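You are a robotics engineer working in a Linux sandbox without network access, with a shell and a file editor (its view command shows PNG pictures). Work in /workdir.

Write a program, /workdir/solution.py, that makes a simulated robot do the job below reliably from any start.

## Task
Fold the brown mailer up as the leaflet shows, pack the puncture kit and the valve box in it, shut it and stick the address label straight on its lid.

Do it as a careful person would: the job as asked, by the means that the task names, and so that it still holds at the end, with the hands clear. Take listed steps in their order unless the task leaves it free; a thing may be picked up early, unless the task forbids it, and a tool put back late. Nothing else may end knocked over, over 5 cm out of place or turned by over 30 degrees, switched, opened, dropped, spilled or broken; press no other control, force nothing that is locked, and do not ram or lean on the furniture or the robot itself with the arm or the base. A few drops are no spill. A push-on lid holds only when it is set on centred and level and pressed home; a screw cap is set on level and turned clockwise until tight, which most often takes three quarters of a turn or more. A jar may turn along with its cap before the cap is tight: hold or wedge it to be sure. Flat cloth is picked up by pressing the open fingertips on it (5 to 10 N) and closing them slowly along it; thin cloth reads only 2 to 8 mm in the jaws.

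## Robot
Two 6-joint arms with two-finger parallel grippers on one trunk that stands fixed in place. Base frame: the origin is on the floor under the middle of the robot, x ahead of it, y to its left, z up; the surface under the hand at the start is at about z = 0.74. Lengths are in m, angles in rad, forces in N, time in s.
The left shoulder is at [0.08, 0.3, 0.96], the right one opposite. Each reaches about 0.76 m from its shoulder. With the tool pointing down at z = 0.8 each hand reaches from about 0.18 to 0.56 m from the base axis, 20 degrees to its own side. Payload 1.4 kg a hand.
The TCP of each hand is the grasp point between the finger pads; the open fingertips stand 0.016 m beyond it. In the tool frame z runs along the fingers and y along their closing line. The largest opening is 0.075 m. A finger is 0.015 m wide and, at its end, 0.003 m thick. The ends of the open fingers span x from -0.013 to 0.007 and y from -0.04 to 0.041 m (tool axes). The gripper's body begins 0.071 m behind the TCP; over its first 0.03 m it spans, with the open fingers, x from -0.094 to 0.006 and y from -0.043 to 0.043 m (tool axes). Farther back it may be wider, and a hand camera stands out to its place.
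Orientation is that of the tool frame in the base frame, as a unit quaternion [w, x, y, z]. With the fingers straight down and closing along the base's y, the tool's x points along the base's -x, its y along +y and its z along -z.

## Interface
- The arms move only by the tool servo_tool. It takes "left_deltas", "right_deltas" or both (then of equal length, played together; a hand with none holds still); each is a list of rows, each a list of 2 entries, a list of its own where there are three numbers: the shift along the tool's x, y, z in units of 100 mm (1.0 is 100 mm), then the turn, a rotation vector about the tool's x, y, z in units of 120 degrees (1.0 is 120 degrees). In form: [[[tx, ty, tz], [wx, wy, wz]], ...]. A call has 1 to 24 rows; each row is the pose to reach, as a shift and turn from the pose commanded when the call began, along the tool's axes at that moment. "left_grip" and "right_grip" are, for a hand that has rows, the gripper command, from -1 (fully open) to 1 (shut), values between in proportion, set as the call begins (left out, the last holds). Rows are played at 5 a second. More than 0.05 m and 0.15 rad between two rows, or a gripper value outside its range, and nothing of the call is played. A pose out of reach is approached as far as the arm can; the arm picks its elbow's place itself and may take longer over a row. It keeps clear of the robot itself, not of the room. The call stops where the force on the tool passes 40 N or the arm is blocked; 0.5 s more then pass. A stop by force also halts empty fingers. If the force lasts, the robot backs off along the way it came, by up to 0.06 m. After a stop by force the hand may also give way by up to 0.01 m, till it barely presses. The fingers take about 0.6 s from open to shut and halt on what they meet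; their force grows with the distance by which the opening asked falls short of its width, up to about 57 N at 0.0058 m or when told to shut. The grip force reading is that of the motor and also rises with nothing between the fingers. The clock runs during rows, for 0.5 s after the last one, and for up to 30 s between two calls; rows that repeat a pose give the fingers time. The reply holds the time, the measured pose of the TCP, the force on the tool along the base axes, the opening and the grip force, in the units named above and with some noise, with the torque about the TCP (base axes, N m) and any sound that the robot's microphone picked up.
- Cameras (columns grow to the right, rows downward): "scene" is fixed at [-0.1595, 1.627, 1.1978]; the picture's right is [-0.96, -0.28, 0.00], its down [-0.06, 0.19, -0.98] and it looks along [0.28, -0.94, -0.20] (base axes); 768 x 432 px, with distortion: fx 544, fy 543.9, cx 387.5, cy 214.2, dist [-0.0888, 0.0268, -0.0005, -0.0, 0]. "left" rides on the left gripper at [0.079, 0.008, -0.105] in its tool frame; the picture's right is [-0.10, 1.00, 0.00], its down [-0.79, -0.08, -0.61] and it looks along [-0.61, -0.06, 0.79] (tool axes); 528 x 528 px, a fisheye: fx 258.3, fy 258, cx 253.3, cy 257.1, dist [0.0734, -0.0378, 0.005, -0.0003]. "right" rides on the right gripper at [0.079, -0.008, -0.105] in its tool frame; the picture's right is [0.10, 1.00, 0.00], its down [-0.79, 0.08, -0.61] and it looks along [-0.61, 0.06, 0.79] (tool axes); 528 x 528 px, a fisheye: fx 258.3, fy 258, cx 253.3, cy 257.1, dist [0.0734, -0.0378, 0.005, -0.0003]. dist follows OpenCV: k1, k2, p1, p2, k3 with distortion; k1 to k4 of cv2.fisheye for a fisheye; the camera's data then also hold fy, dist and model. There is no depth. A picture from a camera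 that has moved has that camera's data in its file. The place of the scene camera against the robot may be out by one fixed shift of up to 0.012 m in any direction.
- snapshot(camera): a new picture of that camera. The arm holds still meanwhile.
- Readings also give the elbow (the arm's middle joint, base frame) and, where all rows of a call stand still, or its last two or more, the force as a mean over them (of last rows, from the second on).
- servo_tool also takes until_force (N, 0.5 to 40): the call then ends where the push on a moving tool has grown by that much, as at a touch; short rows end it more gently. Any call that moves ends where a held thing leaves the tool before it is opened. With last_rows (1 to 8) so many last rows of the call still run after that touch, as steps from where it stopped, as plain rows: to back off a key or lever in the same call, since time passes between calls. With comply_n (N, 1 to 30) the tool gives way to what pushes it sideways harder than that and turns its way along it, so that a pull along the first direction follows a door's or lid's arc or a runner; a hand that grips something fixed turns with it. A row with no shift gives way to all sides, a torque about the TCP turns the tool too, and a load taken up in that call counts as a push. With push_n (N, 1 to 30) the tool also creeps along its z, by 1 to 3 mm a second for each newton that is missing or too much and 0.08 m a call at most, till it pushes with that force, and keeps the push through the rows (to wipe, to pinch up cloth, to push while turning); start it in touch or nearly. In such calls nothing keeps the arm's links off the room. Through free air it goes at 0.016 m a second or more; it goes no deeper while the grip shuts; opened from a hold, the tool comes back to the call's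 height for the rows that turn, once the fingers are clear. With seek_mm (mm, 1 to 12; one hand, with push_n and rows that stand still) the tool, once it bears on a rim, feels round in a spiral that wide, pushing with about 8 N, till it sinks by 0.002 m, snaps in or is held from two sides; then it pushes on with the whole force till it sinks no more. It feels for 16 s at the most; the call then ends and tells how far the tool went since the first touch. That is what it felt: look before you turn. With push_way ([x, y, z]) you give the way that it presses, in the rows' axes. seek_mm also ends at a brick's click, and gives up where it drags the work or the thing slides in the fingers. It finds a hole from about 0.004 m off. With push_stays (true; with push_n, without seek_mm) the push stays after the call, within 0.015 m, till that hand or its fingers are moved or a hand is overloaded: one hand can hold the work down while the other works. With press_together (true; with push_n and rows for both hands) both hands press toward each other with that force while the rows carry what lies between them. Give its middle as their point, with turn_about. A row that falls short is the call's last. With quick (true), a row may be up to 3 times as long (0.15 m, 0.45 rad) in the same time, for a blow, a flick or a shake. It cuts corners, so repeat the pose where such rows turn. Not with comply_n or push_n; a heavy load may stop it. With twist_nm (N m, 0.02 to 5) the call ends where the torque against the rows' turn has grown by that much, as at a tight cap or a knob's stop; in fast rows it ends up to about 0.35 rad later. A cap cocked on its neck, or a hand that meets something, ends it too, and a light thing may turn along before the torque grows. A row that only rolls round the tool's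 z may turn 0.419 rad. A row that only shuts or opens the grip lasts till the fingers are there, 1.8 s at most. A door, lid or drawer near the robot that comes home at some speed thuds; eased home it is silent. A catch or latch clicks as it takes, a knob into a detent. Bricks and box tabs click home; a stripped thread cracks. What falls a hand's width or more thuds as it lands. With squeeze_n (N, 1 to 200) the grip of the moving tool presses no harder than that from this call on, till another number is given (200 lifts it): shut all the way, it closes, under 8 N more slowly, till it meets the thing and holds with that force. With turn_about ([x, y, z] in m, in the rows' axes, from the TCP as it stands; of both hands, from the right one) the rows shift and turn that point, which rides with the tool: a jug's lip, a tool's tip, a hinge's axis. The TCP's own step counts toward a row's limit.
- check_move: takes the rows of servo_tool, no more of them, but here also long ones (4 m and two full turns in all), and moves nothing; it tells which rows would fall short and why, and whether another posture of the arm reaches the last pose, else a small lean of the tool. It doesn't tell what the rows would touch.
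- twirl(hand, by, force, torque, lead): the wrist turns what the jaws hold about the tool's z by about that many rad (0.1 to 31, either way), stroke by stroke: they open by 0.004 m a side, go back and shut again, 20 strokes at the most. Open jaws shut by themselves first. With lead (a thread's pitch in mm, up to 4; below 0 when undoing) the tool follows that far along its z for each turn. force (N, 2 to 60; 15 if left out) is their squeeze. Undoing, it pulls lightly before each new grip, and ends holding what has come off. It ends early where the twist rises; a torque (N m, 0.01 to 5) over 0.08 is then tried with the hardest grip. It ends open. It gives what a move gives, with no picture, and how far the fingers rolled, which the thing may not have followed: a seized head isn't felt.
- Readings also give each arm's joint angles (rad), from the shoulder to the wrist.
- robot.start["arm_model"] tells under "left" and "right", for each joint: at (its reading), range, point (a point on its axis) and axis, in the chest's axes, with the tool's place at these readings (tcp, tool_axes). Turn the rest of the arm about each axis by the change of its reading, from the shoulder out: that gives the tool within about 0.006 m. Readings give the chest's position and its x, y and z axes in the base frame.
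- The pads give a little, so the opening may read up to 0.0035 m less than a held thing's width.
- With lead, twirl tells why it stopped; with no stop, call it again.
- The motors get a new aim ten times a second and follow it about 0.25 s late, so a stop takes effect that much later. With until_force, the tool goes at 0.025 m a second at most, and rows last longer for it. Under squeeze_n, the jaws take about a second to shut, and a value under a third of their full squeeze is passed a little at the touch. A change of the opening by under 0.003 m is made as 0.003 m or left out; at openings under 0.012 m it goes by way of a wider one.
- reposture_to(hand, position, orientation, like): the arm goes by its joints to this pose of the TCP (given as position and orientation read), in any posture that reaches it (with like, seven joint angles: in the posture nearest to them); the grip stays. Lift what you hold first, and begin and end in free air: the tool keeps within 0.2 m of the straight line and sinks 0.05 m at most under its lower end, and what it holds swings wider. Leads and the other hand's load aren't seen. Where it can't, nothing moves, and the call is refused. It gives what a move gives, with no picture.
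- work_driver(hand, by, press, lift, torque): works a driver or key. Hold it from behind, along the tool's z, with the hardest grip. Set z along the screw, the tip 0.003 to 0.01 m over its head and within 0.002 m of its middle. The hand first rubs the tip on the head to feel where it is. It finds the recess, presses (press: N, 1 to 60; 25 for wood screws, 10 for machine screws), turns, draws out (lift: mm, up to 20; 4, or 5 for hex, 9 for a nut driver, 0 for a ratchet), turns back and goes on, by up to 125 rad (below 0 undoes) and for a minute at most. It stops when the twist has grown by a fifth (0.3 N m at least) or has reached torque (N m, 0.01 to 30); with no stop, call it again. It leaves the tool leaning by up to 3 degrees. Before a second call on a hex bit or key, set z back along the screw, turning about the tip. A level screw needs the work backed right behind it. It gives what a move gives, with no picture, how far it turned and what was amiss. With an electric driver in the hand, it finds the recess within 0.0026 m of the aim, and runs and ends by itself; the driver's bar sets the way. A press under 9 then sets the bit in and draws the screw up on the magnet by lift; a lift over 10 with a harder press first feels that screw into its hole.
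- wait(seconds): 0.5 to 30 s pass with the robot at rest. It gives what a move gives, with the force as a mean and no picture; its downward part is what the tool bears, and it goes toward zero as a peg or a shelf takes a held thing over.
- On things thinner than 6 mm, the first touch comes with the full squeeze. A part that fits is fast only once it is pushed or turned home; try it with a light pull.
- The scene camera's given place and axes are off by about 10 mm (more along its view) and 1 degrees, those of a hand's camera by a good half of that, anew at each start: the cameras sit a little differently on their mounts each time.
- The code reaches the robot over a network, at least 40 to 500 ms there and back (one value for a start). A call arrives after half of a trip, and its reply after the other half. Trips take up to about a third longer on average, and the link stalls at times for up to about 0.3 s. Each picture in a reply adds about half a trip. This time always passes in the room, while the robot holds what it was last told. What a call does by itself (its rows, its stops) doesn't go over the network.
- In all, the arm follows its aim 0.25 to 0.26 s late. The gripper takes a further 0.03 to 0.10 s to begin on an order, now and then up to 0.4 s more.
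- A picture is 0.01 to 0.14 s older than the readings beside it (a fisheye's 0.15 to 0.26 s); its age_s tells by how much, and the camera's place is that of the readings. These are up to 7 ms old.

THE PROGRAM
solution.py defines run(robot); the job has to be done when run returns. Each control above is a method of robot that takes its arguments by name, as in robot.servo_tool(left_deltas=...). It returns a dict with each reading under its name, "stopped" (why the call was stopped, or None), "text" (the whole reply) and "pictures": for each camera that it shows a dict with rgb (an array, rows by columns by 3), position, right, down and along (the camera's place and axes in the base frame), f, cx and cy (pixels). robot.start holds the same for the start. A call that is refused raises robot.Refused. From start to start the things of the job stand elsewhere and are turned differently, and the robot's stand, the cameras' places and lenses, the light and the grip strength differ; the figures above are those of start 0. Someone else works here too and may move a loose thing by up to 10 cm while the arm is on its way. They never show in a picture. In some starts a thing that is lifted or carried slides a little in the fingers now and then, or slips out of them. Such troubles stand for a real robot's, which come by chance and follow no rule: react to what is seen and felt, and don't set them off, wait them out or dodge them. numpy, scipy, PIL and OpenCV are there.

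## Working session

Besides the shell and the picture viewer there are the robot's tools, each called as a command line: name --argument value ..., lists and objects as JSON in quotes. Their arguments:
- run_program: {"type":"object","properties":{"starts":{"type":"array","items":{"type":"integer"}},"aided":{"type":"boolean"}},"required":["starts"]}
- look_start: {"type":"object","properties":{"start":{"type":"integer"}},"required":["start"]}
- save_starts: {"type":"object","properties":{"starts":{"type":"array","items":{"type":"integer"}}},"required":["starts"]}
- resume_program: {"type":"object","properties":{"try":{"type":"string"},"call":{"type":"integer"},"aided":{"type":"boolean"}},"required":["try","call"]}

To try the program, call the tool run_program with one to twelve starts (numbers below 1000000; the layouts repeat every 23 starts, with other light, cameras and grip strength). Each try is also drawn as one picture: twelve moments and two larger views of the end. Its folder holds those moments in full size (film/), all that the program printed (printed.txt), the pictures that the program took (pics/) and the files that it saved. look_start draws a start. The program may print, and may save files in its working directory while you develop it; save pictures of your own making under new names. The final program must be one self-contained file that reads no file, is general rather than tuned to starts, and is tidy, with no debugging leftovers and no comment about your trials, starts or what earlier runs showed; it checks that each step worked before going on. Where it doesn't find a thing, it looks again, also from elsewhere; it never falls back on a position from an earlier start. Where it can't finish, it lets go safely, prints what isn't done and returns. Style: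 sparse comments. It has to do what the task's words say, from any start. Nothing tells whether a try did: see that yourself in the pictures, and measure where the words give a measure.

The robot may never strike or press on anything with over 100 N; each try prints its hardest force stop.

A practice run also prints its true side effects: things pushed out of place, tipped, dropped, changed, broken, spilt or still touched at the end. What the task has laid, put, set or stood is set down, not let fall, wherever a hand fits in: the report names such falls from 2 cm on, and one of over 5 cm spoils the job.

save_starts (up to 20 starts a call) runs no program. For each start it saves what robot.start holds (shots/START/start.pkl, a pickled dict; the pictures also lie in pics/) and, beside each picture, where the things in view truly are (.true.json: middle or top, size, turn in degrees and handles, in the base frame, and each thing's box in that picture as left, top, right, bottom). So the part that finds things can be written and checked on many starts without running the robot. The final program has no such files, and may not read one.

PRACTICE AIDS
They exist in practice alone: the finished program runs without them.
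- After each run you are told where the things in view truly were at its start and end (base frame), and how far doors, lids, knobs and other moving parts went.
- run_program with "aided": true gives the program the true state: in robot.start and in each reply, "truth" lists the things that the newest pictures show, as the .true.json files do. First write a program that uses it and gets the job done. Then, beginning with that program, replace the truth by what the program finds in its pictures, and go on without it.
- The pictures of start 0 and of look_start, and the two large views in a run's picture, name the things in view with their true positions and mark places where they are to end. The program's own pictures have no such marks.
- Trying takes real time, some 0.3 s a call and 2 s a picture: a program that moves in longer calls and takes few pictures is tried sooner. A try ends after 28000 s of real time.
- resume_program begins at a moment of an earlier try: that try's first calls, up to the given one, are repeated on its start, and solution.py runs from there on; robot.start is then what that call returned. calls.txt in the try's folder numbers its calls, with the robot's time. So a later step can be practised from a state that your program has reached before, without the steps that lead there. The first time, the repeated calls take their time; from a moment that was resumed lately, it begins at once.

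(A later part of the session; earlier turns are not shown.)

```bash
cd /workdir/dev; sed -n 480,830p p5_steps.py
```

```text
    def under(self, way):
        if self.flat:
            return [way.key(216, 14, 38), way.key(210, 3, 38), way.key(187, 3, 38)]
        if sum(self.rest) > 250:
            return [way.key(78, z, 0, 30, finger=0) for z in (75, 60, 30)]
        if self.sprung:
            # The outer finger stands the wall up again.
            points = [vec(83.2, CARD / 2) + 42 * polar(angle) + np.interp(angle, (30, 60), (9, 2)) * polar(angle - 90)
                      for angle in np.linspace(self.rest[0], 92, 4)]
            return [way.key(*point, 30, 70) for point in [points[0] + vec(4, 0) + off * polar(60) for off in (35, 0)] + points]
        return [self.at(way, *self.first, off=off) for off in (14, 8, 0)]

    def at(self, way, outer, top, inner, lean, gap, force, off=0):
        """The inner finger behind the side's end: the edge bears on the finger till the fingertip bears on the card."""
        slopes = np.cumsum((outer, top, inner))
        edge = vec(83.2, CARD / 2) + polar(slopes) @ (55.1, 6.8, 53.5) + CARD / 2 * polar(slopes[-1] - 90)
        slope = max(slopes[-1], 99 - lean)
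        point = edge - np.interp(slope, (140, 230), (13, 10)) * polar(slope) + (off + np.interp(slope, (100, 230), (2.5, 0))) * polar(slope - 90)
        return way.key(*point, lean, gap, force * polar(slope + 90), -1)

    def do(self, job, arm, way, seat):
        holder, clicks = job.room.other(arm), job.body.clicks
        job.done.discard("seat top" + self.name[-2:])
        job.approach(arm, self.under(way)[0])
        job.follow(arm, self.under(way)[1:2], 0.02)
        job.follow(holder, [self.hold.at(seat, job.state, lift=34 * self.flat)], 0.04, 1)
        job.follow(arm, self.under(way)[2:], 0.02)
        job.follow(holder, [self.hold.at(seat, job.state, press=press) for press in (0, 12)], 0.03, 1)
        for mark in self.marks:
            job.follow(arm, [self.at(way, *mark)], 0.05)
            if mark[1] < 40 and norm(arm.tip - arm.aim[0]) > 0.014 * job.tries[self.title]:
                job.body.play({arm: [arm.pose]}, 0.04)
                raise Snag("the side won't come up")
        job.follow(arm, [way.key(75, 11, 0, 28, finger=0)], 0.02)
        for force, u in ((18, 77), (30, 79)):
            job.squeeze(arm, force)
            job.follow(arm, [way.key(u, 14, 0, 10, finger=0)], 0.02, 1, rest=3)
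        # A light pinch that slips down the wall draws the tabs into their slots.
        gap = arm.gap / MM + 0.6
        for attempt in range(4):
            if job.body.clicks > clicks:
                break
            if attempt:
                job.unclasp(arm, 14)
                job.follow(arm, [way.key(79, 24, 0, 14, finger=0)], 0.03)
            job.unclasp(arm, gap)
            squeeze = arm.squeeze
            for z, force in ((14, 4), (10, 9), (12, 0)):
                job.follow(arm, [way.key(79, z, 0, gap, (0, -force), finger=0)], 0.02)
            gap += 0.3 if squeeze > 10 else -0.3
        job.unclasp(arm, 28)
        job.leave(arm, 60 * MM * UP)


class Seat(Step):
    """The fingertips, set across a rolled wall's top, press its tabs home."""

    def __init__(self, state, end):
        self.name, self.x = "top" + end, 79 if end == "_r" else -79
        self.after = {name + end: 90 for name in ("outer", "top", "inner")}
        ways = [tool(heading, pitch, lean) for heading, pitch, lean in product((0, 180), (-8, 0, 8), range(-40, 41, 10))]
        keys = stacked([stacked([self.at(R, 72), self.at(R, 58, 22)]) for R in ways])
        self.offer(ways, keys, [state] * 2, np.minimum(2 * from_card(hand_balls(*keys[:3]), [state], skip=3).min(1), ENOUGH)
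                   - 0.01 * (1 + keys.R[:, 0, 2, 2]))

    def at(self, R, z, force=0):
        return Key(vec(self.x, -8, z) * MM, R, 0.0, wrench(-force * UP))

    def do(self, job, arm, way, seat):
        job.approach(arm, self.at(way, 70))
        job.follow(arm, [self.at(way, 58, force) for force in (0, 20)], 0.02, rest=3)
        job.leave(arm)


Grip = namedtuple("Grip", "spot flip pitch along skew")


class Move(Step):
    """A small box is taken by its long sides and set down at one of the spots (centre, axes, cost), given in the mailer's frame."""
    need, LIFT = 0.008, 19
    # The hand's pitch, how far off the box's middle it grips (mm), and by how much its jaws are askew.
    PLAIN, AWKWARD = list(product((-15, 0, 15, 30), (0, -12), [0])), list(product((-30, -15, 0, 15), (-22, 0, 22), (-20, 0, 20)))

    def __init__(self, state, name, block, spots, height, grips):
        self.name, self.block, self.height = name, block, height
        self.lying = self.spot(state, *block.pose)
        ways = [Grip(spot, flip, *grip) for spot, flip, grip in product(spots, (0, 180), grips)]
        keys = stacked([stacked([self.at_start(way, 50), self.at_start(way), self.at_end(way, height), self.at_end(way, wider=8)]) for way in ways])
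        room = 6 * MM + 2 * from_card(hand_balls(*keys[:3]), [state], skip=3).min(1)
        costs = [way.spot[2] + 1e-4 * abs(way.along) + 4e-4 * abs(way.skew) for way in ways]
        self.offer(ways, keys, [state] * 4, np.minimum(room, 0.03) - costs, len(ways))

    @staticmethod
    def spot(state, x, y, yaw, cost=0):
        return rz(-state[2]) @ vec(x - state[0], y - state[1], 8 * MM), rz(yaw - state[2]), cost

    def key(self, way, centre, R, gap, push=0):
        tip = centre + R @ vec(way.along, 0, 6 * np.sin(rad(abs(way.pitch))) - 6) * MM
        return Key(tip, R @ tool(way.skew, way.pitch), gap, wrench(-push * UP))

    def at_start(self, way, lift=0):
        return self.key(way, self.lying[0] + lift * MM * UP, self.lying[1] @ rz(rad(way.flip)), WIDE)

    def at_end(self, way, lift=0, wider=0, push=0):
        centre, R, _ = way.spot
        return self.key(way, centre + lift * MM * (UP - R[:, 0] / 5), R, 2 * self.block.half[1] + wider * MM, push)

    def frames(self, pose):
        """Wherever the mailer might be put, the box stays where it is."""
        return np.array([self.states[0][:3]] * 2 + [pose[:3]] * 2)

    def best(self, room, pose, least=-1):
        return super().best(room.without(self.name), pose, least)

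    def sight(self, job, view):
        """Find the box in a view from close by; it is to be where it is believed."""
        block, believed = find_box([view], self.name, job.room.table), job.room.blocks[self.name]
        if block is None:
            raise Missing(self.name)
        block.yaw = believed.yaw + wrap(2 * (block.yaw - believed.yaw)) / 2
        job.room.blocks[self.name] = block
        log("  sight", self.name, (block.pose - believed.pose) * (1e3, 1e3, deg(1)))  # DEV
        if travel(block.pose, believed.pose) > 0.03:
            raise Moved(self.name)
        self.block, self.lying = block, self.spot(job.state, *block.pose)

    def in_hand(self, job, arm, way, gripped):
        """The way, corrected for where along the jaws the box now sits; gripped is the view when they shut on it."""
        view, block = job.eyes.view(arm, cargo=True), copy(self.block)
        view.p, view.R = gripped.p, gripped.R
        share = block.trace(view, box_colour(view, self.name), 0.05, (20, 12, 8, 5, 3), 2 * MM)
        slid = (block.centre - self.block.centre) @ rz(self.block.yaw + rad(way.flip))[:, 0] / MM
        log("  in hand", share, slid)  # DEV
        self.check_grip(arm, way)
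        return way._replace(along=way.along - slid * (share > 0.5))

    def check_grip(self, arm, way):
        if not -7 < (arm.gap - 2 * self.block.half[1]) / MM < 7 + abs(way.skew) / 2:
            raise Missing(self.name)

    def do(self, job, arm, way, seat):
        self.sight(job, job.approach(arm, self.at_start(way, 50)))
        job.follow(arm, [self.at_start(way, 30)], 0.04)
        job.body.settle(arm)
        job.follow(arm, [self.at_start(way)], 0.04)
        job.body.settle(arm)
        job.squeeze(arm, 9)
        self.check_grip(arm, way)
        gripped = job.eyes.view(arm)
        arm.cargo, arm.taken = (job.room.blocks.pop(self.name).frame() - arm.aim[0]) @ arm.aim[1], arm.aim
        job.follow(arm, [self.at_start(way, self.LIFT)], 0.04, 1)
        job.bring(arm, self.at_end(way, self.height), 0.14)
        way = self.in_hand(job, arm, way, gripped)
        job.follow(arm, [self.at_end(way, self.height - 5)], 0.03, 1)
        job.body.settle(arm, within=1.5 * MM)
        job.follow(arm, [self.at_end(way, 10), self.at_end(way, push=2)], 0.04, 1)
        job.unclasp(arm, arm.gap / MM + 9)
        centre, R = placed(Key(*way.spot[:2], 0, 0), job.state)
        job.room.blocks[self.name] = Block(*centre[:2], np.arctan2(R[1, 0], R[0, 0]), 2 * self.block.half)
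        job.follow(arm, [self.at_end(way, max(self.height, 50), 9)], 0.05)
        job.unclasp(arm, 75)
        self.sight(job, job.eyes.view(arm))


class Pack(Move):
    """A box goes into one half of the mailer, the hand leaning off the side wall and the lid."""
    spots = [(0.42, 0.08, -90)]

    def __init__(self, state, name, block, x):
        spot = vec(x, 6, 15) * MM, rz(np.pi / 2) @ rx(rad(-10 * np.sign(x))), 0
        super().__init__(state, name, block, [spot], 80, product((20, 25, 30, 35), (0, -12), [0]))


class Crease(Pinch):
    """The tuck flap is pinched and swung forward, with a push back that spares the lid's crease."""
    spots = [(0.4, 0.03, -120), (0.4, -0.03, -60)]

    def __init__(self, state, angle):
        self.name, self.wall, self.squeeze, self.after = "tuck", None, 30, {"lid": 0, "tuck": spring_back(angle) + 6}
        self.marks = np.linspace(deg(state[[2 + INDEX["lid"], 2 + INDEX["tuck"]]]), (-3, angle), 6)
        ways = list(product([(x, 256) for x in (-20, 0, 20)], (1, -1), range(-40, 41, 10)))
        states = [state] + [bent(state, lid=lid, tuck=tuck) for lid, tuck in self.marks[1::2]]
        keys = stacked([stacked([self.at(way, state, 40, 36)] + [self.at(way, s) for s in states[1:]]) for way in ways])
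        centres = hand_balls(*keys[:3])
        room = np.min([from_card(centres[:, k], [s], ["tuck"], skip=3) for k, s in enumerate(states)], 0)
        self.offer(ways, keys, states, 2 * room - 1e-4 * np.abs([way[2] for way in ways]))
        self.hold = on_side_wall(states)

    def do(self, job, arm, way, seat):
        self.grip(job, arm, way)
        keys = [self.at(way, bent(job.state, lid=lid, tuck=tuck))._replace(push=wrench((0, 1.2, -1.5))) for lid, tuck in self.marks]
        for key in keys[1:]:
            job.follow(arm, [key], 0.05, 1)
        job.dwell(3)
        job.eyes.expect(6, **self.after)
        job.follow(arm, keys[-2:-1], 0.05, 1)
        self.release(job, arm, way)


class Shut(Step):
    """A fingertip turns the tuck flap down; the jaws close on it and the lid as on a wedge, take that into the mailer, and press the lid home."""
    name, after = "lid", {"lid": 88, "tuck": 90}
    HINGE, LID, SHANK, TUCK = vec(-61.5, 56.5), 119.7, 33, 120
    # While the wedge is let go: the lid's angle, the hand's lean, the jaws' gap and the force on the lid.
    HOME = ((76, 27, 40, 3), (79, 13, 48, 3), (83, 0, 58, 4), (91, 0, 68, 8))
    need, spots = 0.012, [(0.38, 0.03, -95), (0.4, 0.18, -140), (0.4, -0.15, -40)]

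    def __init__(self, state):
        self.rest = lid, tuck = deg(state[2 + np.array([INDEX["lid"], INDEX["tuck"]])])
        self.marks = [(lid + np.clip(45 - lid, 0, 16) * t ** 0.5, tuck + t * (self.TUCK - tuck)) for t in (0.2, 0.45, 0.7, 0.95)]
        ways, marks = sides(-90, (-25, 0, 25), range(-30, 41, 10)), [self.rest, self.marks[-1], (55, self.TUCK), (74, self.TUCK), (90, 92)]
        keys = stacked([stacked([self.on_tuck(way, *self.rest, 14), self.on_tuck(way, *marks[1]), self.wedge(way, 55),
                                 self.wedge(way, 74), self.on_lid(way, *self.HOME[-1])]) for way in ways])
        centres, states = hand_balls(*keys[:3]), [bent(state, lid=lid, tuck=tuck) for lid, tuck in marks]
        room = np.min([from_card(centres[:, k], [state], skip=8) for k, state in enumerate(states)], 0)
        self.offer(ways, keys, states, np.minimum(2 * room - 0.012, ENOUGH) - 1e-4 * np.abs([way.pitch for way in ways]))
        self.hold = on_side_wall(states)

    def lean(self, lid):
        return lid + self.TUCK / 2 - 90

    def on_tuck(self, way, lid, tuck, off=0):
        """The force is the one that bends both creases so far from their rest."""
        shank = self.SHANK * polar(90 - lid - tuck) + (CARD / 2 + off) * polar(180 - lid - tuck)
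        levers = np.array([self.LID * polar(90 - lid) + shank, shank])
        push = np.linalg.solve(levers[:, ::-1] * (1, -1), (185, 170) * np.minimum((vec(lid, tuck) - self.rest) / (18, 48), 1))
        return way.key(*self.HINGE + levers[0], self.lean(self.marks[-1][0]), 46, push)

    def wedge(self, way, lid):
        lever = self.LID * polar(90 - lid) - self.SHANK * polar(90 - self.lean(lid))
        return way.key(*self.HINGE + lever, self.lean(lid), 34, (0, -230 / max(lever[0], 55)), 0)

    def on_lid(self, way, lid, lean, gap, force):
        return way.key(*self.HINGE + (self.LID - self.SHANK - 4) * polar(90 - lid) + CARD / 2 * polar(180 - lid), lean, gap, (0, -force), -1)

    def tuck_in(self, job, arm, way):
        job.follow(arm, [self.on_tuck(way, *self.rest)], 0.02)
        for mark in self.marks:
            job.follow(arm, [self.on_tuck(way, *mark)], 0.03)
        job.squeeze(arm, 10, 34)
        job.eyes.moved(5 * MM, 3)
        for lid in np.linspace(self.marks[-1][0], 74, 7):
            job.follow(arm, [self.wedge(way, lid)], 0.04)
            if norm(arm.tip - arm.aim[0]) > 0.022:
                job.body.play({arm: [arm.pose]}, 0.04)
                raise Snag("the lid won't go down")
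        for mark in self.HOME:
            job.follow(arm, [self.on_lid(way, *mark)], 0.03, squeeze_n=200)
        job.dwell(5)

    def do(self, job, arm, way, seat):
        job.approach(arm, self.on_tuck(way, *self.rest, 14))
        try:
            self.tuck_in(job, arm, way)
        finally:
            job.unclasp(arm, 75)
            job.leave(arm, -0.06 * arm.aim[1][:, 2])


class Dab(Step):
    """Both fingertips press on the shut lid, at one place after another."""
    after = {"lid": 90}

    def __init__(self, state, name, points, force, gap):
        self.name, self.points, self.force, self.gap = name, points, force, gap
        ways = [tool(heading, pitch) for heading, pitch in product((90, -90), (-15, 0, 15, 30))]
        keys = stacked([stacked([self.at(R, points[0], 25), self.at(R, points[-1], 0, force)]) for R in ways])
        self.offer(ways, keys, [state] * 2, ENOUGH - 0.01 * (1 + keys.R[:, 0, 2, 2]))

    def at(self, R, point, lift, force=0):
        return stylus((*point, TOP + lift), R, -force * UP)._replace(gap=self.gap * MM)

    def do(self, job, arm, way, seat):
        job.approach(arm, self.at(way, self.points[0], 25))
        for point in self.points:
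            job.follow(arm, [self.at(way, point, lift, force) for lift, force in ((9, 0), (0, 0), (0, self.force))], 0.03, rest=3)
            if point is self.points[-1]:
                job.dwell(10)
            job.follow(arm, [self.at(way, point, lift) for lift in (0, 9)], 0.04)
        job.leave(arm)


class Label(Step):
    """The label's free end is lifted on one finger and pinched; it is peeled off and laid down from its far end."""
    name, ACROSS, FAR, FREE = "label", 18, -58.5, 96

    def __init__(self, state, label):
        self.label, self.state = label, state
        self.hold = Press([state], [(self.ACROSS + x, y) for x in (-20, 0) for y in (5, 20)], 10, TOP)

    def at_feeder(self, way, u, z, gap=0):
        key, turn = way[0].key(u, z, way[1], gap), rz(self.label.yaw - self.state[2])
        origin = rz(-self.state[2]) @ (self.label.centre - vec(*self.state[:2], TABLE)) - 0.075 * UP
        return key._replace(tip=origin + turn @ key.tip, R=turn @ key.R)

    def at_lid(self, way, slope, lift=0, back=0, gap=0):
        """The hand with the label's far end on the lid and its chord at this slope."""
        bend = rad(90 - way[2] - slope)
        u, z = vec(self.FAR + back, TOP + lift) + self.FREE * (1 - 0.09 * bend ** 2) * polar(slope)
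        key = way[0].key(u, z, way[2], gap)
        return key._replace(tip=key.tip + vec(self.ACROSS * MM, 0, 0))

    def best(self, room, pose, least=-1):
        self.state = np.r_[pose[:3], self.state[3:]]
        ways = list(product(sides(-90, (0,), (-30, -20, -10, 0, 10, 20, 30)), (22, 30), (35, 45)))
        keys = stacked([stacked([self.at_feeder(way, 55, 63, 36), self.at_feeder(way, 0, 190), self.at_lid(way, 55), self.at_lid(way, 8)]) for way in ways])
        self.offer(ways, keys, [self.state] * 4, ENOUGH + 1e-4 * np.array([lean + laying - 75 - abs(side.pitch) for side, lean, laying in ways]))
        return super().best(room.without("feeder"), pose, least)

    def sight(self, job, arm):
        view = job.eyes.view(arm)
        share = self.label.trace(view, view.glow, 0.2, height_sd=4 * MM)
        log("  label", share, self.label.centre * 1e3, deg(self.label.yaw))  # DEV
        if share < 0.5:
            raise Missing("label")
        self.state = job.state

    def peel(self, job, arm, way):
        self.state = job.state
        job.room.go(arm, *placed(self.at_feeder(way, 68, 110, 36), self.state), 36 * MM)
        self.sight(job, arm)
        job.follow(arm, [self.at_feeder(way, 66, 85, 36)], 0.03)
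        job.body.settle(arm)
        self.sight(job, arm)
        job.follow(arm, [self.at_feeder(way, 63, 66, 36), self.at_feeder(way, 55, 63, 36)], 0.02)
        job.body.settle(arm, within=MM)
        job.follow(arm, [self.at_feeder(way, 50, 70, 36), self.at_feeder(way, 44, 84, 36)], 0.02)
        job.squeeze(arm, 10)
        job.follow(arm, [self.at_feeder(way, u, z) for u, z in ((28, 105), (15, 135), (0, 165), (0, 190))], 0.04, 1)
        arm.cargo = vec(*product((-0.038, 0, 0.038), [0], (0.02, 0.06, 0.1))) @ ry(rad(way[0].pitch))
        peek(); job.eyes.view(arm); log(TRUTH["address label"])  # DEV

    def lay(self, job, arm, way):
        slope = 90 - way[2] + 8
        job.bring(arm, self.at_lid(way, slope, 40), 0.08)
        job.follow(arm, [self.at_lid(way, slope, 8)], 0.03, 1)
        job.body.settle(arm, within=MM)
        job.follow(arm, [self.at_lid(way, angle) for angle in (slope, 45, 35, 25, 15, 8)], 0.03, 1)
        peek(); job.eyes.view(arm); log(TRUTH["address label"])  # DEV

    def perform(self, job, arm, way, seat):
        holder = job.room.other(arm)
        job.park(holder)
        self.peel(job, arm, way)
        self.lay(job, arm, way)
        self.hold.take(job, holder, seat)
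        job.unclasp(arm, 16)
        job.follow(arm, [self.at_lid(way, 8, 0, back, 16) for back in (0, 50)], 0.02)
        job.park(arm)
        self.hold.release(job, holder, seat)
```

```bash
cd /workdir/dev; cat p4_plan.py; cat cl.sh; cat /workdir/tmp/ed.py; cat off.py; cat vw.py
```

```text
# ---------------------------------------------------------------- choosing how to do a step

# A fingertip pose in the mailer's frame, with the jaws' gap and the force to exert.
Key = namedtuple("Key", "tip R gap push")
Plan = namedtuple("Plan", "score step arm way seat")
TILTS = np.array([tool(*a) for a in product(range(0, 360, 30), (-20, 0, 20, 40), (-45, -30, -15, 0, 15, 30, 45))])
TURNS = np.arccos(np.clip((np.einsum("aij,bij->ab", TILTS, TILTS) - 1) / 2, -1, 1))
ENOUGH = 0.02


def stacked(keys):
    return Key(*map(np.array, zip(*keys)))


def pick(keys, index):
    return Key(*(a[index] for a in keys))


def placed(key, pose):
    """The key's fingertip pose in the room, for a mailer at pose (x, y, yaw)."""
    turn = rz(pose[..., 2])
    return apply(turn, key.tip) + pose[..., :3] * vec(1, 1, 0) + TABLE * UP, turn @ key.R


def stylus(point, R, push=(0, 0, 0)):
    """The shut fingers with their lowest corner at point (mm)."""
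    corner = -6 * np.tanh(20 * R[..., 2:, 0]) * R[..., 0]
    return Key((np.asarray(point) - corner) * MM, R, 0.0, wrench(push))


def bent(state, **angles):
    state = state.copy()
    for name, angle in angles.items():
        state[2 + INDEX[name]] = rad(angle)
    return state


def local_shape(state):
    return Shape(np.r_[0, 0, 0, state[3:]])


def from_card(centres, states, without=(), skip=0):
    """Room between balls in the mailer's frame and the card in any of the states; skip leaves the fingertips out."""
    keep = np.flatnonzero((np.arange(centres.shape[-2]) >= FINGERS) | (np.arange(centres.shape[-2]) % (FINGERS // 2) >= skip))
    points = centres[..., keep, :] + TABLE * UP
    near = np.min([card_distance(local_shape(state), points, without) for state in states], 0)
    return (np.minimum(near, points[..., 2] - TABLE) - RADII[keep]).min(-1)


def ease_at(room, arm, keys, pose):
    """The room that an arm has at the keys, and the balls that it fills, and the same with its links where they are commanded to."""
    q = inverse(arm.side, *placed(keys, pose))
    told = q + joint_loads(arm.side, q, keys.push @ rz(-pose[..., 2])) * (1 / STIFFNESS + FLEX)
    centres, as_told = balls(arm.side, q, keys.gap), balls(arm.side, told, keys.gap)
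    ease = np.minimum.reduce([0.1 * leeway(q), 0.1 * leeway(told) + 0.01, room.free(centres),
                              (SHELF.distance(as_told) - SHELF_MARGIN - RADII).min(-1)])
    return ease, centres, np.where(LINK[:, None], as_told, centres)


def links_from_card(centres, state, pose):
    return (card_distance(Shape(np.r_[pose[:3], state[3:]]), centres[..., LINK, :]) - RADII[LINK]).min(-1)


class Step:
    """One piece of work: the ways to go about it, the keys of each, and how the other hand may hold the mailer."""
    hold, angle, after = None, None, {}
    # The room that it wants, and poses of the mailer (x, y, yaw in degrees) near which it tends to have it.
    need, spots = 0.016, [(0.42, 0.04, -90)]

    @property
    def title(self):
        return f"{type(self).__name__.lower()} {self.name}"

    def offer(self, ways, keys, states, merit, choices=60):
        """Keep the ways for which the mailer itself leaves most room; each key goes with a state of the mailer."""
        best = np.argsort(-merit)[:min(choices, (merit > 0).sum() + 1)]
        self.ways, self.keys, self.states, self.merit = [ways[k] for k in best], pick(keys, best), states, merit[best]

    def frames(self, pose):
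        return pose

    def ease(self, room, arm, keys, pose):
        ease, centres, as_told = ease_at(room, arm, keys, self.frames(pose))
        links = [links_from_card(centres[:, k], state, pose) for k, state in enumerate(self.states)]
        return np.minimum(ease, np.transpose(links)), as_told

    def candidates(self, room, arm, pose):
        ease, centres = self.ease(room, arm, self.keys, pose)
        return [(min(e, ENOUGH, m) + 0.1 * (min(e, 0.05) + m), arm, *rest)
                for e, m, *rest in zip(ease.min(1), self.merit, self.ways, centres)]

    def best(self, room, pose, least=-1):
        """The plan with most room; below least, its score is only an upper bound."""
        found = [way for arm in room.body.arms for way in self.candidates(room, arm, pose)]
        best, seats = Plan(-1, self, None, None, None), {}
        for score, arm, way, worker in sorted([(room.swayed(f[0]), *f[1:]) for f in found], key=lambda f: -f[0])[:10]:
            seat = None
            if self.hold and score > max(best.score, least):
                if arm not in seats:
                    seats[arm] = self.hold.seats(room, room.other(arm), pose, self.states[::2])
                some, ease, centres = seats[arm]
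                ease = room.swayed(np.min([ease] + [apart(centres, pose) for pose in worker], 0))
                seat = self.hold.ways[some[ease.argmax()]]
                score = min(score, min(ease.max(), ENOUGH) + 0.2 * ease.max())
            if score > best.score:
                best = Plan(score, self, arm, way, seat)
        return best

    def perform(self, job, arm, way, seat):
        holder = job.room.other(arm)
        job.park(arm if self.hold else holder)
        if self.hold:
            self.hold.take(job, holder, seat)
        self.do(job, arm, way, seat)
        job.eyes.expect(10, **self.after)
        if self.hold:
            job.park(arm)
            self.hold.release(job, holder, seat)


class Either:
    """Steps that do the same; whichever has most room is taken."""

    def __init__(self, *steps):
        self.steps, self.title, self.need, self.spots = steps, steps[0].title, steps[0].need, steps[0].spots

    def best(self, room, pose, least=-1):
        return max((step.best(room, pose, least) for step in self.steps), key=lambda plan: plan.score)


class Hold(Step):
    """Ways for a hand to keep the mailer in place; the last key of each is the one that is held."""

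    def seats(self, room, arm, pose, states):
        ease, centres, as_told = ease_at(room, arm, self.keys, pose)
        ease = np.minimum(ease.min(1), self.merit)
        some = np.argsort(-ease)[:250]
        links = [links_from_card(centres[some, -1], state, pose) for state in states]
        return some, np.min([ease[some]] + links, 0), as_told[some, -1]


# ---------------------------------------------------------------- where to put the mailer

GRID = np.stack(np.meshgrid(np.arange(0.27, 0.64, 0.015), np.arange(-0.245, 0.36, 0.015), rad(np.arange(-180, 180, 7.5)),
                            indexing="ij"), -1)


def wrap(angle):
    return (angle + np.pi) % (2 * np.pi) - np.pi


def between(a, b, count):
    step = b - a
    step[2] = wrap(step[2])
    return a + np.linspace(0, 1, count)[:, None] * step


def travel(a, b):
    return norm((b - a)[..., :2]) + 0.15 * np.abs(wrap((b - a)[..., 2]))


def lack_of_room(steps, room, pose, enough=np.inf):
    """By how much the tightest of the steps falls short; the reckoning ends once that passes enough."""
    lack = -np.inf
    for step in steps:
        if lack < enough:
            lack = max(lack, step.need - step.best(room, pose, step.need - enough).score)
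    return lack


class Floor:
    """The poses to which the mailer, folded as it is, can be slid without meeting anything."""

    def __init__(self, room, state):
        self.room, self.start = room, state[:3]
        shape, outside = local_shape(state), np.ones((400, 400), np.uint8)
        for R, t, outline in zip(shape.R, shape.t, OUTLINES):
            cv2.fillConvexPoly(outside, np.int32(np.round((outline @ R[:2, :2].T + t[:2]) / (2 * MM) + 200)), 0)
        self.field = cv2.distanceTransform(outside, cv2.DIST_L2, 5) * 2 * MM
        self.feet = vec(*product((-0.083, 0.083), (-0.062, 0.062), [0]), shape.at("back", 0, 116) * vec(1, 1, 0))
        self.things = np.vstack([block.outline() for block in room.blocks.values()] + [vec(0.1, 0, 0)])
        self.poses = np.vstack([GRID.reshape(-1, 3), self.start])
        clear = np.concatenate([self.clearance(part) for part in np.array_split(self.poses, 20)])
        index = np.arange(len(self.poses) - 1).reshape(GRID.shape[:3])
        near = np.flatnonzero(travel(self.start, self.poses) < 0.03)
        pairs = [(index[1:], index[:-1]), (index[:, 1:], index[:, :-1]), (index, np.roll(index, 1, 2)),
                 (near, np.full_like(near, len(self.poses) - 1))]
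        a, b = (np.concatenate([pair[k].ravel() for pair in pairs]) for k in (0, 1))
        tight = np.minimum(clear[a], clear[b])
        a, b, tight = (v[tight > min(0.012, clear[-1] - 2 * MM)] for v in (a, b, tight))
        cost = (travel(self.poses[a], self.poses[b]) + 1e-6) * (1 + 200 * np.maximum(0.025 - tight, 0))
        self.cost, self.before = dijkstra(coo_matrix((cost, (a, b)), (len(clear),) * 2), False, len(clear) - 1, True)
        self.cost[:-1][clear[:-1] < 0.014] = np.inf

    def distance(self, poses, points):
        """From the card, with the mailer at each pose, to the nearest of the points."""
        local = (points - poses[..., None, :]) @ rz(poses[..., 2])
        cells = np.clip(np.round(local[..., :2] / (2 * MM) + 200).astype(int), 0, 399)
        return self.field[cells[..., 1], cells[..., 0]].min(-1)

    def clearance(self, poses):
        feet = self.feet @ rz(-poses[..., 2]) + poses[..., None, :]
        return np.minimum(self.distance(poses, self.things), self.room.on_table(feet).min(-1) + 0.01)

    def way_to(self, goal):
        """Poses along a way to the goal, in as few straight slides as may be."""
        stops = [np.where(np.isfinite(self.cost), travel(goal, self.poses), np.inf).argmin()]
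        while self.before[stops[-1]] >= 0:
            stops.append(self.before[stops[-1]])
        stops, way = self.poses[stops], [self.start]
        while len(stops) > 1:
            for k, stop in enumerate(stops[:-1]):
                leg = between(way[-1], stop, int(travel(way[-1], stop) / 0.008) + 2)
                if self.clearance(leg).min() > min(self.clearance(stops[k:]).min(), 0.025) - 3 * MM:
                    break
            way, stops = way + list(leg[1:]), stops[:k + 1]
        return np.array(way)

    def place_for(self, steps):
        """A pose at which the steps have room, or the roomiest found; poses near one that fails are tried late."""
        spots = np.array(steps[0].spots) * (1, 1, rad(1))
        doubt = 0.3 * self.cost + travel(self.poses[:, None], spots).min(1) + 0.15 * self.room.whim * self.room.chance.random(len(self.cost))
        best = lack_of_room(steps, self.room, self.start) - 2 * MM, self.start
        for tries in range(150):
            k = doubt.argmin()
            if best[0] <= max(tries - 25, 0) * 0.08 * MM or not np.isfinite(doubt[k]):
                break
            lack = lack_of_room(steps, self.room, self.poses[k], best[0])
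            log("    try", self.poses[k] * (1e3, 1e3, deg(1)), "lack %.1f" % (lack * 1e3))  # DEV
            if lack < max(best[0] - MM, 1e-9):
                best = lack, self.poses[k]
            doubt += (0.02 + 5 * min(lack, 0.02)) * np.exp(-(travel(self.poses, self.poses[k]) / 0.05) ** 2)
        return best[1]
#!/bin/bash
# compact log: cl.sh run start [from-pattern] [width]
grep -E "PLAN|SEEN|SNAG|!!|MARK" /workdir/runs/$(printf %03d $1)_start$2/log.txt | sed 's/ seat .*//; s/clicks.*//; s/off \[[^]]*\] -*[0-9.]* /TRUE/; s/  */ /g; s/'"'"'//g; s/stopped in row [0-9]* //; s/; the commanded.*//' | awk '/^MARK/{m=$2 "@" $3; next} /SEEN/{sub(/SEEN/,""); print m p " =>" $0; p=""; m=""; next} /^PLAN/{p=p " " $2 " " $3 " " ($4 ~ /^\[/ ? "" : $4 " " substr($5,1,1)); next} {p=p " |" substr($0,1,110)} END{print m p}' | awk -v p="${3:-.}" '$0 ~ p {f=1} f' | cut -c1-${4:-220}
import os; os.chdir('/workdir/dev')
def sub(f,a,b,new):
    s=open(f).read(); assert s.count(a)==1,(f,a,s.count(a)); i=s.index(a); j=s.index(b,i) if b else len(s)
    open(f,'w').write(s[:i]+new+s[j:])
def rep(f,a,b,n=1):
    s=open(f).read(); assert s.count(a)==n,(f,a,s.count(a)); open(f,'w').write(s.replace(a,b))
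# offline helpers: load solution as module with a fake robot
import pickle,sys,os,json,glob,time,types
os.chdir('/workdir/tmp')
S=types.ModuleType('S'); sys.modules['S']=S
exec(compile(open('/workdir/solution.py').read(),'solution.py','exec'),S.__dict__)
np=S.np
S.log=print
def truth(n):
    T={}
    for f in glob.glob(f'/workdir/shots/{n}/**/*.true.json',recursive=True):
        d=json.load(open(f))
        for t in (d if isinstance(d,list) else d['things']): T[t['name']]=t
    return T
def job(n,true=True):
    r=types.SimpleNamespace(start=pickle.load(open(f'/workdir/shots/{n}/start.pkl','rb')))
    J=S.Job(r); T=truth(n)
    if true:
        t=T['address label']; T['label feeder']=dict(centre=np.array(t['centre'])+S.rz(np.radians(t['yaw']))@[0,0.026,0],yaw=t['yaw'])
        t=T['brown mailer']; J.eyes.moved(0.003,1,(t['centre'][0],t['centre'][1],np.radians(t['yaw'])))
        for name,key,size in (("feeder","label feeder",(0.125,0.125,0.08)),("kit","puncture kit",(0.095,0.05,0.016)),("valves","valve box",(0.085,0.045,0.016))):
            if key in T: J.room.blocks[name]=S.Block(*T[key]['centre'][:2],np.radians(T[key]['yaw']),size)
    return J,T
def why(J,arm,keys,st):
    q=S.inverse(arm.side,*S.placed(keys,st)); c=S.balls(arm.side,q,keys.gap)
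    out={'lee':round(float(S.leeway(q).min()),2)}
    for n,d in [('shelf',S.SHELF.distance(c)-0.012),('table',np.where(np.arange(c.shape[-2])>=S.FINGERS,c[...,2]-S.TABLE,1))]+[(n,b.distance(c)) for n,b in J.room.blocks.items()]:
        d=d-S.RADII; i=np.unravel_index(d.argmin(),d.shape); 
        if d.min()<0.03: out[n]=(round(d.min()*1e3),tuple(map(int,i)))
    return out
def ckpt(run,name):
    import io
    class U(pickle.Unpickler):
        def find_class(s,m,n): return getattr(S,n) if hasattr(S,n) and not m.startswith('numpy') else super().find_class(m,n)
    c,J,T,l=U(open(glob.glob(f'/workdir/runs/{run:03d}_*/{name}.pkl')[0],'rb')).load()
    S.J,S.B,S.E=J,J.body,J.eyes; S.TRUTH.update(T)
    return J
def load(f):
    class U(pickle.Unpickler):
        def find_class(s,m,n): return getattr(S,n) if hasattr(S,n) and not m.startswith('numpy') else super().find_class(m,n)
    return U(open(f,'rb')).load()
def wake(v):
    v.rgb=v.rgb.astype(np.float32)
    if not hasattr(v,'clear'): v.clear=np.ones((528,528),np.uint8); v.blot(v.arms[0],v.arms[1]+0.0005)
    return v
def survey(n):
    views,J,T=load(glob.glob(f'/workdir/runs/*_start{n}/survey.pkl')[-1])
    S.J,S.B,S.E=J,J.body,J.eyes; S.TRUTH.clear(); S.TRUTH.update(T)
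    return [wake(v) for v in views],J,T
# recorded views
exec(open('/workdir/dev/off.py').read())
cv2=S.cv2
_J={}
def jobfor(d):
    if d not in _J:
        n=int(d.split('start')[-1].split('_')[0]); pics={}
        J=job(n%23,False)[0]; C=load(sorted(glob.glob(d+'/cal.pkl')+glob.glob(d+'/m*.pkl'),key=os.path.getmtime)[0])[1]; J.room.table=C.room.table; J.room.blocks={k:b for k,b in C.room.blocks.items() if k in('feeder','leaflet')}; _J[d]=J
    return _J[d]
def rec(f):
    d=pickle.load(open(f,'rb')); J=jobfor(os.path.dirname(f)); arm=J.body.arms[d['side']<0]; w=d['view']; raw=cv2.imdecode(d['png'],1)
    v=S.View(dict(position=w['p'],right=w['R'][:,0],down=w['R'][:,1],along=w['R'][:,2],f=w['f'][0],fy=w['f'][1],cx=w['c'][0],cy=w['c'][1],dist=w['k'],rgb=raw),w.get('white',J.eyes.lens[arm].white))
    for k in ('q','way','gap','load'): setattr(v,k,w[k])
    v.arm=arm; arm.mount=d['mount']; v.clear&=np.unpackbits(d['clear']).reshape(528,528)
    v.paint(v.clear, v.p + (S.PALM - arm.mount[0]) @ arm.mount[1] @ v.R.T); J.room.set_off(v)
    v.d=d; v.J=J; v.n=int(f[-8:-4]); v.why=d['why']; v.file=f
    return v
def views(run,start,why=None,first=0,last=9999):
    fs=[f for f in sorted(glob.glob(f'/workdir/runs/{run:03d}_start{start}/v_*.pkl')) if first<=int(f[-8:-4])<=last]
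    return [rec(f) for f in fs if why is None or pickle.load(open(f,'rb'))['why'] in why]
def sync_near(v,after=True):
    fs=sorted(glob.glob(os.path.dirname(v.file)+'/s_*.pkl')); fs=[f for f in fs if (int(f[-8:-4])>=v.n)==after]
    return pickle.load(open(fs[0 if after else -1],'rb')) if fs else None
def draw(v,state=None,im=None,scale=1):
    im=np.clip(v.rgb[...,::-1],0,255).astype(np.uint8) if im is None else im
    im=cv2.resize(im,None,fx=scale,fy=scale,interpolation=cv2.INTER_CUBIC)
    if state is not None:
        e=S.Shape(state).edges(v)
        for p,b in zip(e.pixels,e.plain): cv2.circle(im,(int(round((p[0]+.5)*scale-.5)),int(round((p[1]+.5)*scale-.5))),1,(0,255,0) if b else (255,64,0),-1)
    im=np.ascontiguousarray(im[::-1,::-1]); cv2.putText(im,f'{v.n}{v.arm.name[0]} {v.why}',(3,16),0,0.55,(0,255,255),2); return im
def votes(v):
    im=cv2.cvtColor(cv2.resize(np.uint8(127+120*v.votes),(528,528)),cv2.COLOR_GRAY2BGR); im[v.clear==0]=im[v.clear==0]//4+np.uint8(v.rgb[v.clear==0].clip(0,255)*[.7,.7,.7])[:,::-1]; im[v.clear==0,0]=120; return im
def sheet(ims,cols=4,W=390,name='a'):
    ims=[cv2.resize(i,(W,W*i.shape[0]//i.shape[1]),interpolation=cv2.INTER_AREA) for i in ims]
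    while len(ims)%cols: ims.append(ims[0]*0)
    cv2.imwrite(f'/workdir/tmp/{name}.png',np.vstack([np.hstack(ims[i:i+cols]) for i in range(0,len(ims),cols)]))
```

```bash
cd /workdir/dev; awk '/MARK m24 /{f=1} f' ../runs/080_start16/log.txt | grep -E "on lid|SEEN|SNAG|PLAN|label|MARK" | cut -c1-260 | head -40; ls ../runs/080_start16/v_07* | tail -20; for s in 0 1 4 14 15 17 18; do echo $s; grep "on lid" ../runs/080_start$s/log.txt | cut -c1-120; done
```

```text
MARK m24 723
PLAN Label label 24.7 right ['[1, 0, 0]', 30, 45] seat [-3. 14. 60.] (90, -20, -15)
  label 0.9777777777777777 [ 500.7 -397.3  815.3] -61.74393530351494
  label 0.9770114942528736 [ 500.7 -396.6  814.7] -61.68832255456548
731 r [ 207.8 -188.6   90.5] e [-0.8 -0.7 -2.2] F [-1.  0. -2.] g 36.3/1  label=(512, -395, 824, -62, 0)
732 r [ 209.3 -189.6   93.9] e [ 0.7 -1.7  1.2] F [-2. -0.  0.] g 0.3/42  label=(519, -392, 832, -62, 0)
733 r [ 222.6 -162.1  187.5] e [-0.5  1.3 -2.2] F [-0. -1. -2.] g 0.3/42  label=(523, -386, 891, -61, 66)
{'name': 'address label', 'centre': [0.523, -0.386, 0.891], 'size': [0.076, 0.114, 0.0], 'yaw': -61.0, 'tilt': 66, 'foot_top_z': [0.839, 0.943]}
736 r [ 18.2  -0.1 173.3] e [ 0.2 -0.9 -1.3] F [2. 1. 0.] g 0.3/42  label=(427, -130, 879, -31, 55)
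738 r [ 18.2   0.9 142. ] e [ 0.2  0.1 -0.5] F [ 1. -1.  1.] g 0.3/42  label=(428, -130, 848, -31, 55)
739 r [ 17.1 -30.6  73.6] e [-0.9  2.4  2.7] F [ 0. -0.  2.] g 0.3/42  label=(419, -141, 811, -30, 0) lid=90 tuck=90
{'name': 'address label', 'centre': [0.419, -0.141, 0.811], 'size': [0.076, 0.114, 0.0], 'yaw': -30.0, 'tilt': 0, 'foot_top_z': [0.797, 0.824]}
743 l [-3.4 15.5 69.4] e [-0.9  1.1 -0.5] F [-3. -0.  0.] g 0.0/39  label=(419, -141, 811, -30, 1)
746 l [-0.4 11.9 65.4] e [ 2.1 -2.5  5.4] F [ 1.  1. 13.] g 0.0/39  label=(419, -142, 809, -30, 2) lid=91 tuck=89
747 r [ 16.9 -30.9  70.2] e [-0.9  1.6 -0.5] F [0. 1. 1.] g 16.2/0  mailer=(399, -143, 741, -31, 0) label=(417, -145, 805, -30, 2)
748 r [ 17.3 -76.1  75.9] e [-0.7  1.3 -0.7] F [ 1.  1. -2.] g 16.2/0  label=(416, -147, 797, -30, 2)
  SEEN 0.97 [ 393.9 -141.8  -30.8] {'lid': 88} off [-5.1  1.2] 0.2 {'lid': (88, 91), 'top_r': (90, 84), 'inner_r': (90, 95), 'top_l': (90, 83), 'inner_l': (90, 96)} clicks 4
  on lid 0.40425531914893614 [14.3  6.5] -0.16105680734775643
  on lid 0.25555555555555554 [25.6 23.4] 4.842154560168028
MARK m25 757
PLAN Label label 23.2 right ['[1, 0, 10]', 30, 45] seat [-3. 14. 60.] (90, -20, -15)
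  label 0.031914893617021274 [ 497.2 -388.2  814.7] -66.97736815051576
SNAG Missing label
  label 0.43166262
  label 0.39323848
    self.label = label = self.seek(name, partial(find_label, table=self.room.table), views)
<run_path>.GiveUp: the label is nowhere to be seen
../runs/080_start16/v_0744.pkl
../runs/080_start16/v_0752.pkl
../runs/080_start16/v_0756.pkl
../runs/080_start16/v_0759.pkl
../runs/080_start16/v_0763.pkl
../runs/080_start16/v_0765.pkl
../runs/080_start16/v_0767.pkl
../runs/080_start16/v_0769.pkl
../runs/080_start16/v_0772.pkl
../runs/080_start16/v_0774.pkl
../runs/080_start16/v_0776.pkl
../runs/080_start16/v_0778.pkl
../runs/080_start16/v_0781.pkl
../runs/080_start16/v_0783.pkl
../runs/080_start16/v_0785.pkl
../runs/080_start16/v_0787.pkl
../runs/080_start16/v_0790.pkl
../runs/080_start16/v_0792.pkl
../runs/080_start16/v_0794.pkl
../runs/080_start16/v_0796.pkl
0
  on lid 0.425531914893617 [ 15.8 -18.5] -4.284264233859549
  on lid 0.7553191489361702 [19.3 26. ] -0.32033161995870957
1
  on lid 0.9893617021276596 [14.7  1. ] -1.8134829309141878
  on lid 1.0 [17.4 -1.5] 0.22650954349276273
4
  on lid 1.0 [18.5  2.5] -2.000148530485049
  on lid 1.0 [17.7  2.9] 0.23235867127316076
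14
  on lid 1.0 [17.1  3.4] -0.45754591092824887
  on lid 0.7978723404255319 [18.6  4.5] 1.1602583039314711
15
  on lid 0.7978723404255319 [12.1  2.8] -1.2959821509508411
  on lid 1.0 [12.7  2.7] 1.0826518908317218
17
  on lid 0.9680851063829787 [17.2 -0.6] -1.5588311758866975
  on lid 1.0 [19.5 -1.3] -0.29112271552998836
18
  on lid 1.0 [16.2  2.8] -1.6783111292828414
  on lid 0.9787234042553191 [18.6  3.1] 0.23665196665784177
```

```bash
cd /workdir/dev; ./cl.sh 80 0 m22 260 | head -16; echo; awk '/MARK m24 /{f=1} /MARK m26 /{f=0} f' ../runs/080_start0/log.txt | cut -c1-200 | head -60
```

```text
m22@581 Roll inner_r 13.5 r | !! None [heard: click, click] =>  0.96 [377.5 281.9 -74.7] {front: 90, front_ear_r: 90, back_ear_r: 90, outer_r: 90, top_r: 90, inner_r: 90, back_ear_l: 86} TRUE{top_r: (90, 81), inner_r: (90, 98)} 
m23@632 Seat top_r 26.2 l =>  0.96 [377.4 282. -74.7] {} TRUE{top_r: (90, 93), inner_r: (90, 86)} 
m24@645 aside puncture kit 6 aside puncture kit 6 |SNAG Snag the left hand cant reach [0.5 0.4 0.8] =>  0.97 [375.7 283.1 -74.7] {back_ear_l: 83} TRUE{top_r: (90, 93), inner_r: (90, 86)} 
m25@656 aside puncture kit 5 aside puncture kit 5 |SNAG Snag the left hand cant reach [0.5 0.4 0.8] =>  0.97 [376.6 282. -74.7] {back_ear_l: 86} TRUE{top_r: (90, 93), inner_r: (90, 86)} 
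m26@664 aside puncture kit 6 aside puncture kit 6 |SNAG Snag the left hand cant reach [0.5 0.4 0.8] =>  0.97 [376.8 282. -74.7] {} TRUE{top_r: (90, 93), inner_r: (90, 86)} 
m27@672 aside puncture kit 6 aside puncture kit 6 |SNAG Snag the left hand cant reach [0.5 0.4 0.8] =>  0.96 [376. 282.7 -74.6] {} TRUE{top_r: (90, 93), inner_r: (90, 86)} 
m28@680 aside puncture kit 6 aside puncture kit 6 |SNAG Snag the left hand cant reach [0.5 0.4 0.8] =>  0.95 [375.9 283. -74.7] {back_ear_l: 82} TRUE{top_r: (90, 93), inner_r: (90, 86)} 
m29@691 aside puncture kit 5 aside puncture kit 5 |SNAG Snag the left hand cant reach [0.5 0.4 0.8] =>  0.97 [376.4 282.4 -74.7] {back_ear_l: 86} TRUE{top_r: (90, 93), inner_r: (90, 86)} 
m30@699 aside puncture kit 6 aside puncture kit 6 |SNAG Snag the left hand cant reach [0.5 0.4 0.8] =>  0.98 [375.7 282.7 -74.6] {back_ear_l: 83} TRUE{top_r: (90, 93), inner_r: (90, 86)} 
m31@710 aside puncture kit 6 aside puncture kit 6 |SNAG Snag the left hand cant reach [0.5 0.4 0.8] =>  0.97 [376.1 282.2 -74.7] {back_ear_l: 86} TRUE{top_r: (90, 93), inner_r: (90, 86)} 
m32@718 Roll inner_l 0.6 l | !! None [heard: click, click] =>  0.97 [369.3 281.6 -74.2] {back_ear_l: 90, outer_l: 90, top_l: 90, inner_l: 90} TRUE{top_r: (90, 93), inner_r: (90, 86), top_l: (90, 81), inner_l: (90, 98)} 
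m33@774 Seat top_l 26.6 l =>  0.92 [370.3 281.1 -73.7] {} TRUE{top_r: (90, 93), inner_r: (90, 86), top_l: (90, 82), inner_l: (90, 97)} 
m34@787 aside puncture kit 4 aside puncture kit 4 =>  0.92 [369.4 281.5 -74. ] {} TRUE{top_r: (90, 93), inner_r: (90, 86), top_l: (90, 82), inner_l: (90, 97)} 
m35@823 Pack puncture kit 2 =>  0.93 [370.5 281.8 -73.9] {} TRUE{top_r: (90, 93), inner_r: (90, 86), top_l: (90, 82), inner_l: (90, 97)} 
m36@852 Pack valve box 2 |SNAG Missing valve box =>  0.92 [370.1 281. -74. ] {} TRUE{top_r: (90, 93), top_l: (90, 82), inner_l: (90, 97)} 
m37@901 Wing wing_r 23.5 r =>  0.94 [371.4 281.7 -74.6] {wing_r: 92} TRUE{top_r: (90, 93), inner_r: (90, 86), top_l: (90, 82), inner_l: (90, 97)} 

MARK m24 645
    try [375.  280.  -67.5] lack 36.4
    try [420. 160. -90.] lack -5.9
PLAN aside puncture kit 6 -5.4 (0, -15, 0, 0)
PLAN aside puncture kit 6 -0.2 (0, 0, 22, 0)
   route [0, 1] cost 0.64 tight [ 52.9 115.3] 
646 r [362.8 -42.5 210.2] e [-208.9  225.   -19.8] F [-2.  4.  2.] g 27.6/0 w[26.7 -6.3 -3.5] 
647 r [ 571.1 -265.9  228.8] e [-0.6  1.5 -1.2] F [ 1.  1. -0.] g 27.6/0  
   route [0, 10, 1] cost 1.20 tight [101.4   3.2] 
SNAG Snag the left hand can't reach [0.5 0.4 0.8]
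   route [0, 1] cost 0.33 tight [95.  57.7] 
648 l [-100.9  -36.5  184.2] e [ 58.8 -47.8  57.6] F [ 1. -2. -0.] g 0.0/44 w[ 17.8   3.2 -56.3] 
649 l [-160.7   12.8  125.6] e [-1.   1.6 -1. ] F [ 2. -2.  0.] g 0.0/44  
650 snap left 
   route [0, 1] cost 0.33 tight [57.7 95.1] 
651 l [-97.6 -42.9 186.1] e [-13.3  45.4 -43.9] F [-1.  1.  0.] g 0.0/44 w[-11.7  -5.1  58.1] 
652 l [-83.5 -87.3 229.6] e [ 0.8  1.  -0.4] F [1. 3. 1.] g 0.0/44  
   route [0, 1] cost 0.57 tight [115.3 112.1] 
653 r [415.  -74.1 193.9] e [269.3 -30.8 -12.7] F [1. 2. 1.] g 27.6/0 w[-42.8 -17.6 -67.2] 
654 r [145.8 -41.5 204.5] e [ 0.1  1.8 -2.1] F [ 1. -2. -1.] g 27.6/0  
655 snap right 
  amiss set() 0.9680511182108626
656 snap scene 
  SEEN 0.97 [375.7 283.1 -74.7] {'back_ear_l': 83} off [4.7 0.1] 0.3 {'top_r': (90, 93), 'inner_r': (90, 86)} clicks 2
  box puncture kit 4.873045262413534
  box valve box 5.315686293730035
MARK m25 656
PLAN aside puncture kit 5 -5.4 (0, -15, 0, 0)
PLAN aside puncture kit 5 -0.2 (0, 0, 22, 0)
   route [0, 1] cost 0.57 tight [111.6 115.3] 
657 r [440.3 -89.1 197.6] e [-132.6  177.7  -32.4] F [0. 2. 1.] g 27.6/0 w[27.7 12.4 73.2] 
658 r [ 572.1 -263.8  228.5] e [-0.8  2.9 -1.5] F [-0.  1.  1.] g 27.6/0  
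   route [0, 10, 1] cost 1.26 tight [99.7  5.2] 
SNAG Snag the left hand can't reach [0.5 0.4 0.8]
   route [0, 1] cost 0.23 tight [93.5 72.7] 
659 l [ 50.2 -18.5 216.7] e [ 1.7  0.7 -1. ] F [-2. -0.  0.] g 0.0/44  
660 snap left 
   route [0, 1] cost 0.23 tight [72.7 93.5] 
661 l [-81.5 -85.7 230.2] e [1.4 1.2 0.2] F [0. 3. 1.] g 0.0/44  
   route [0, 1] cost 0.64 tight [115.3  53.1] 
662 r [ 26.6 -62.4 212.7] e [-1.6  1.3 -0.8] F [ 4. -1. -1.] g 27.6/0  
663 snap right 
  amiss set() 0.96529284164859
664 snap scene 
  SEEN 0.97 [376.6 282.  -74.7] {'back_ear_l': 86} off [ 5.6 -1. ] 0.3 {'top_r': (90, 93), 'inner_r': (90, 86)} clicks 2
  box puncture kit 0
  box valve box 0
```

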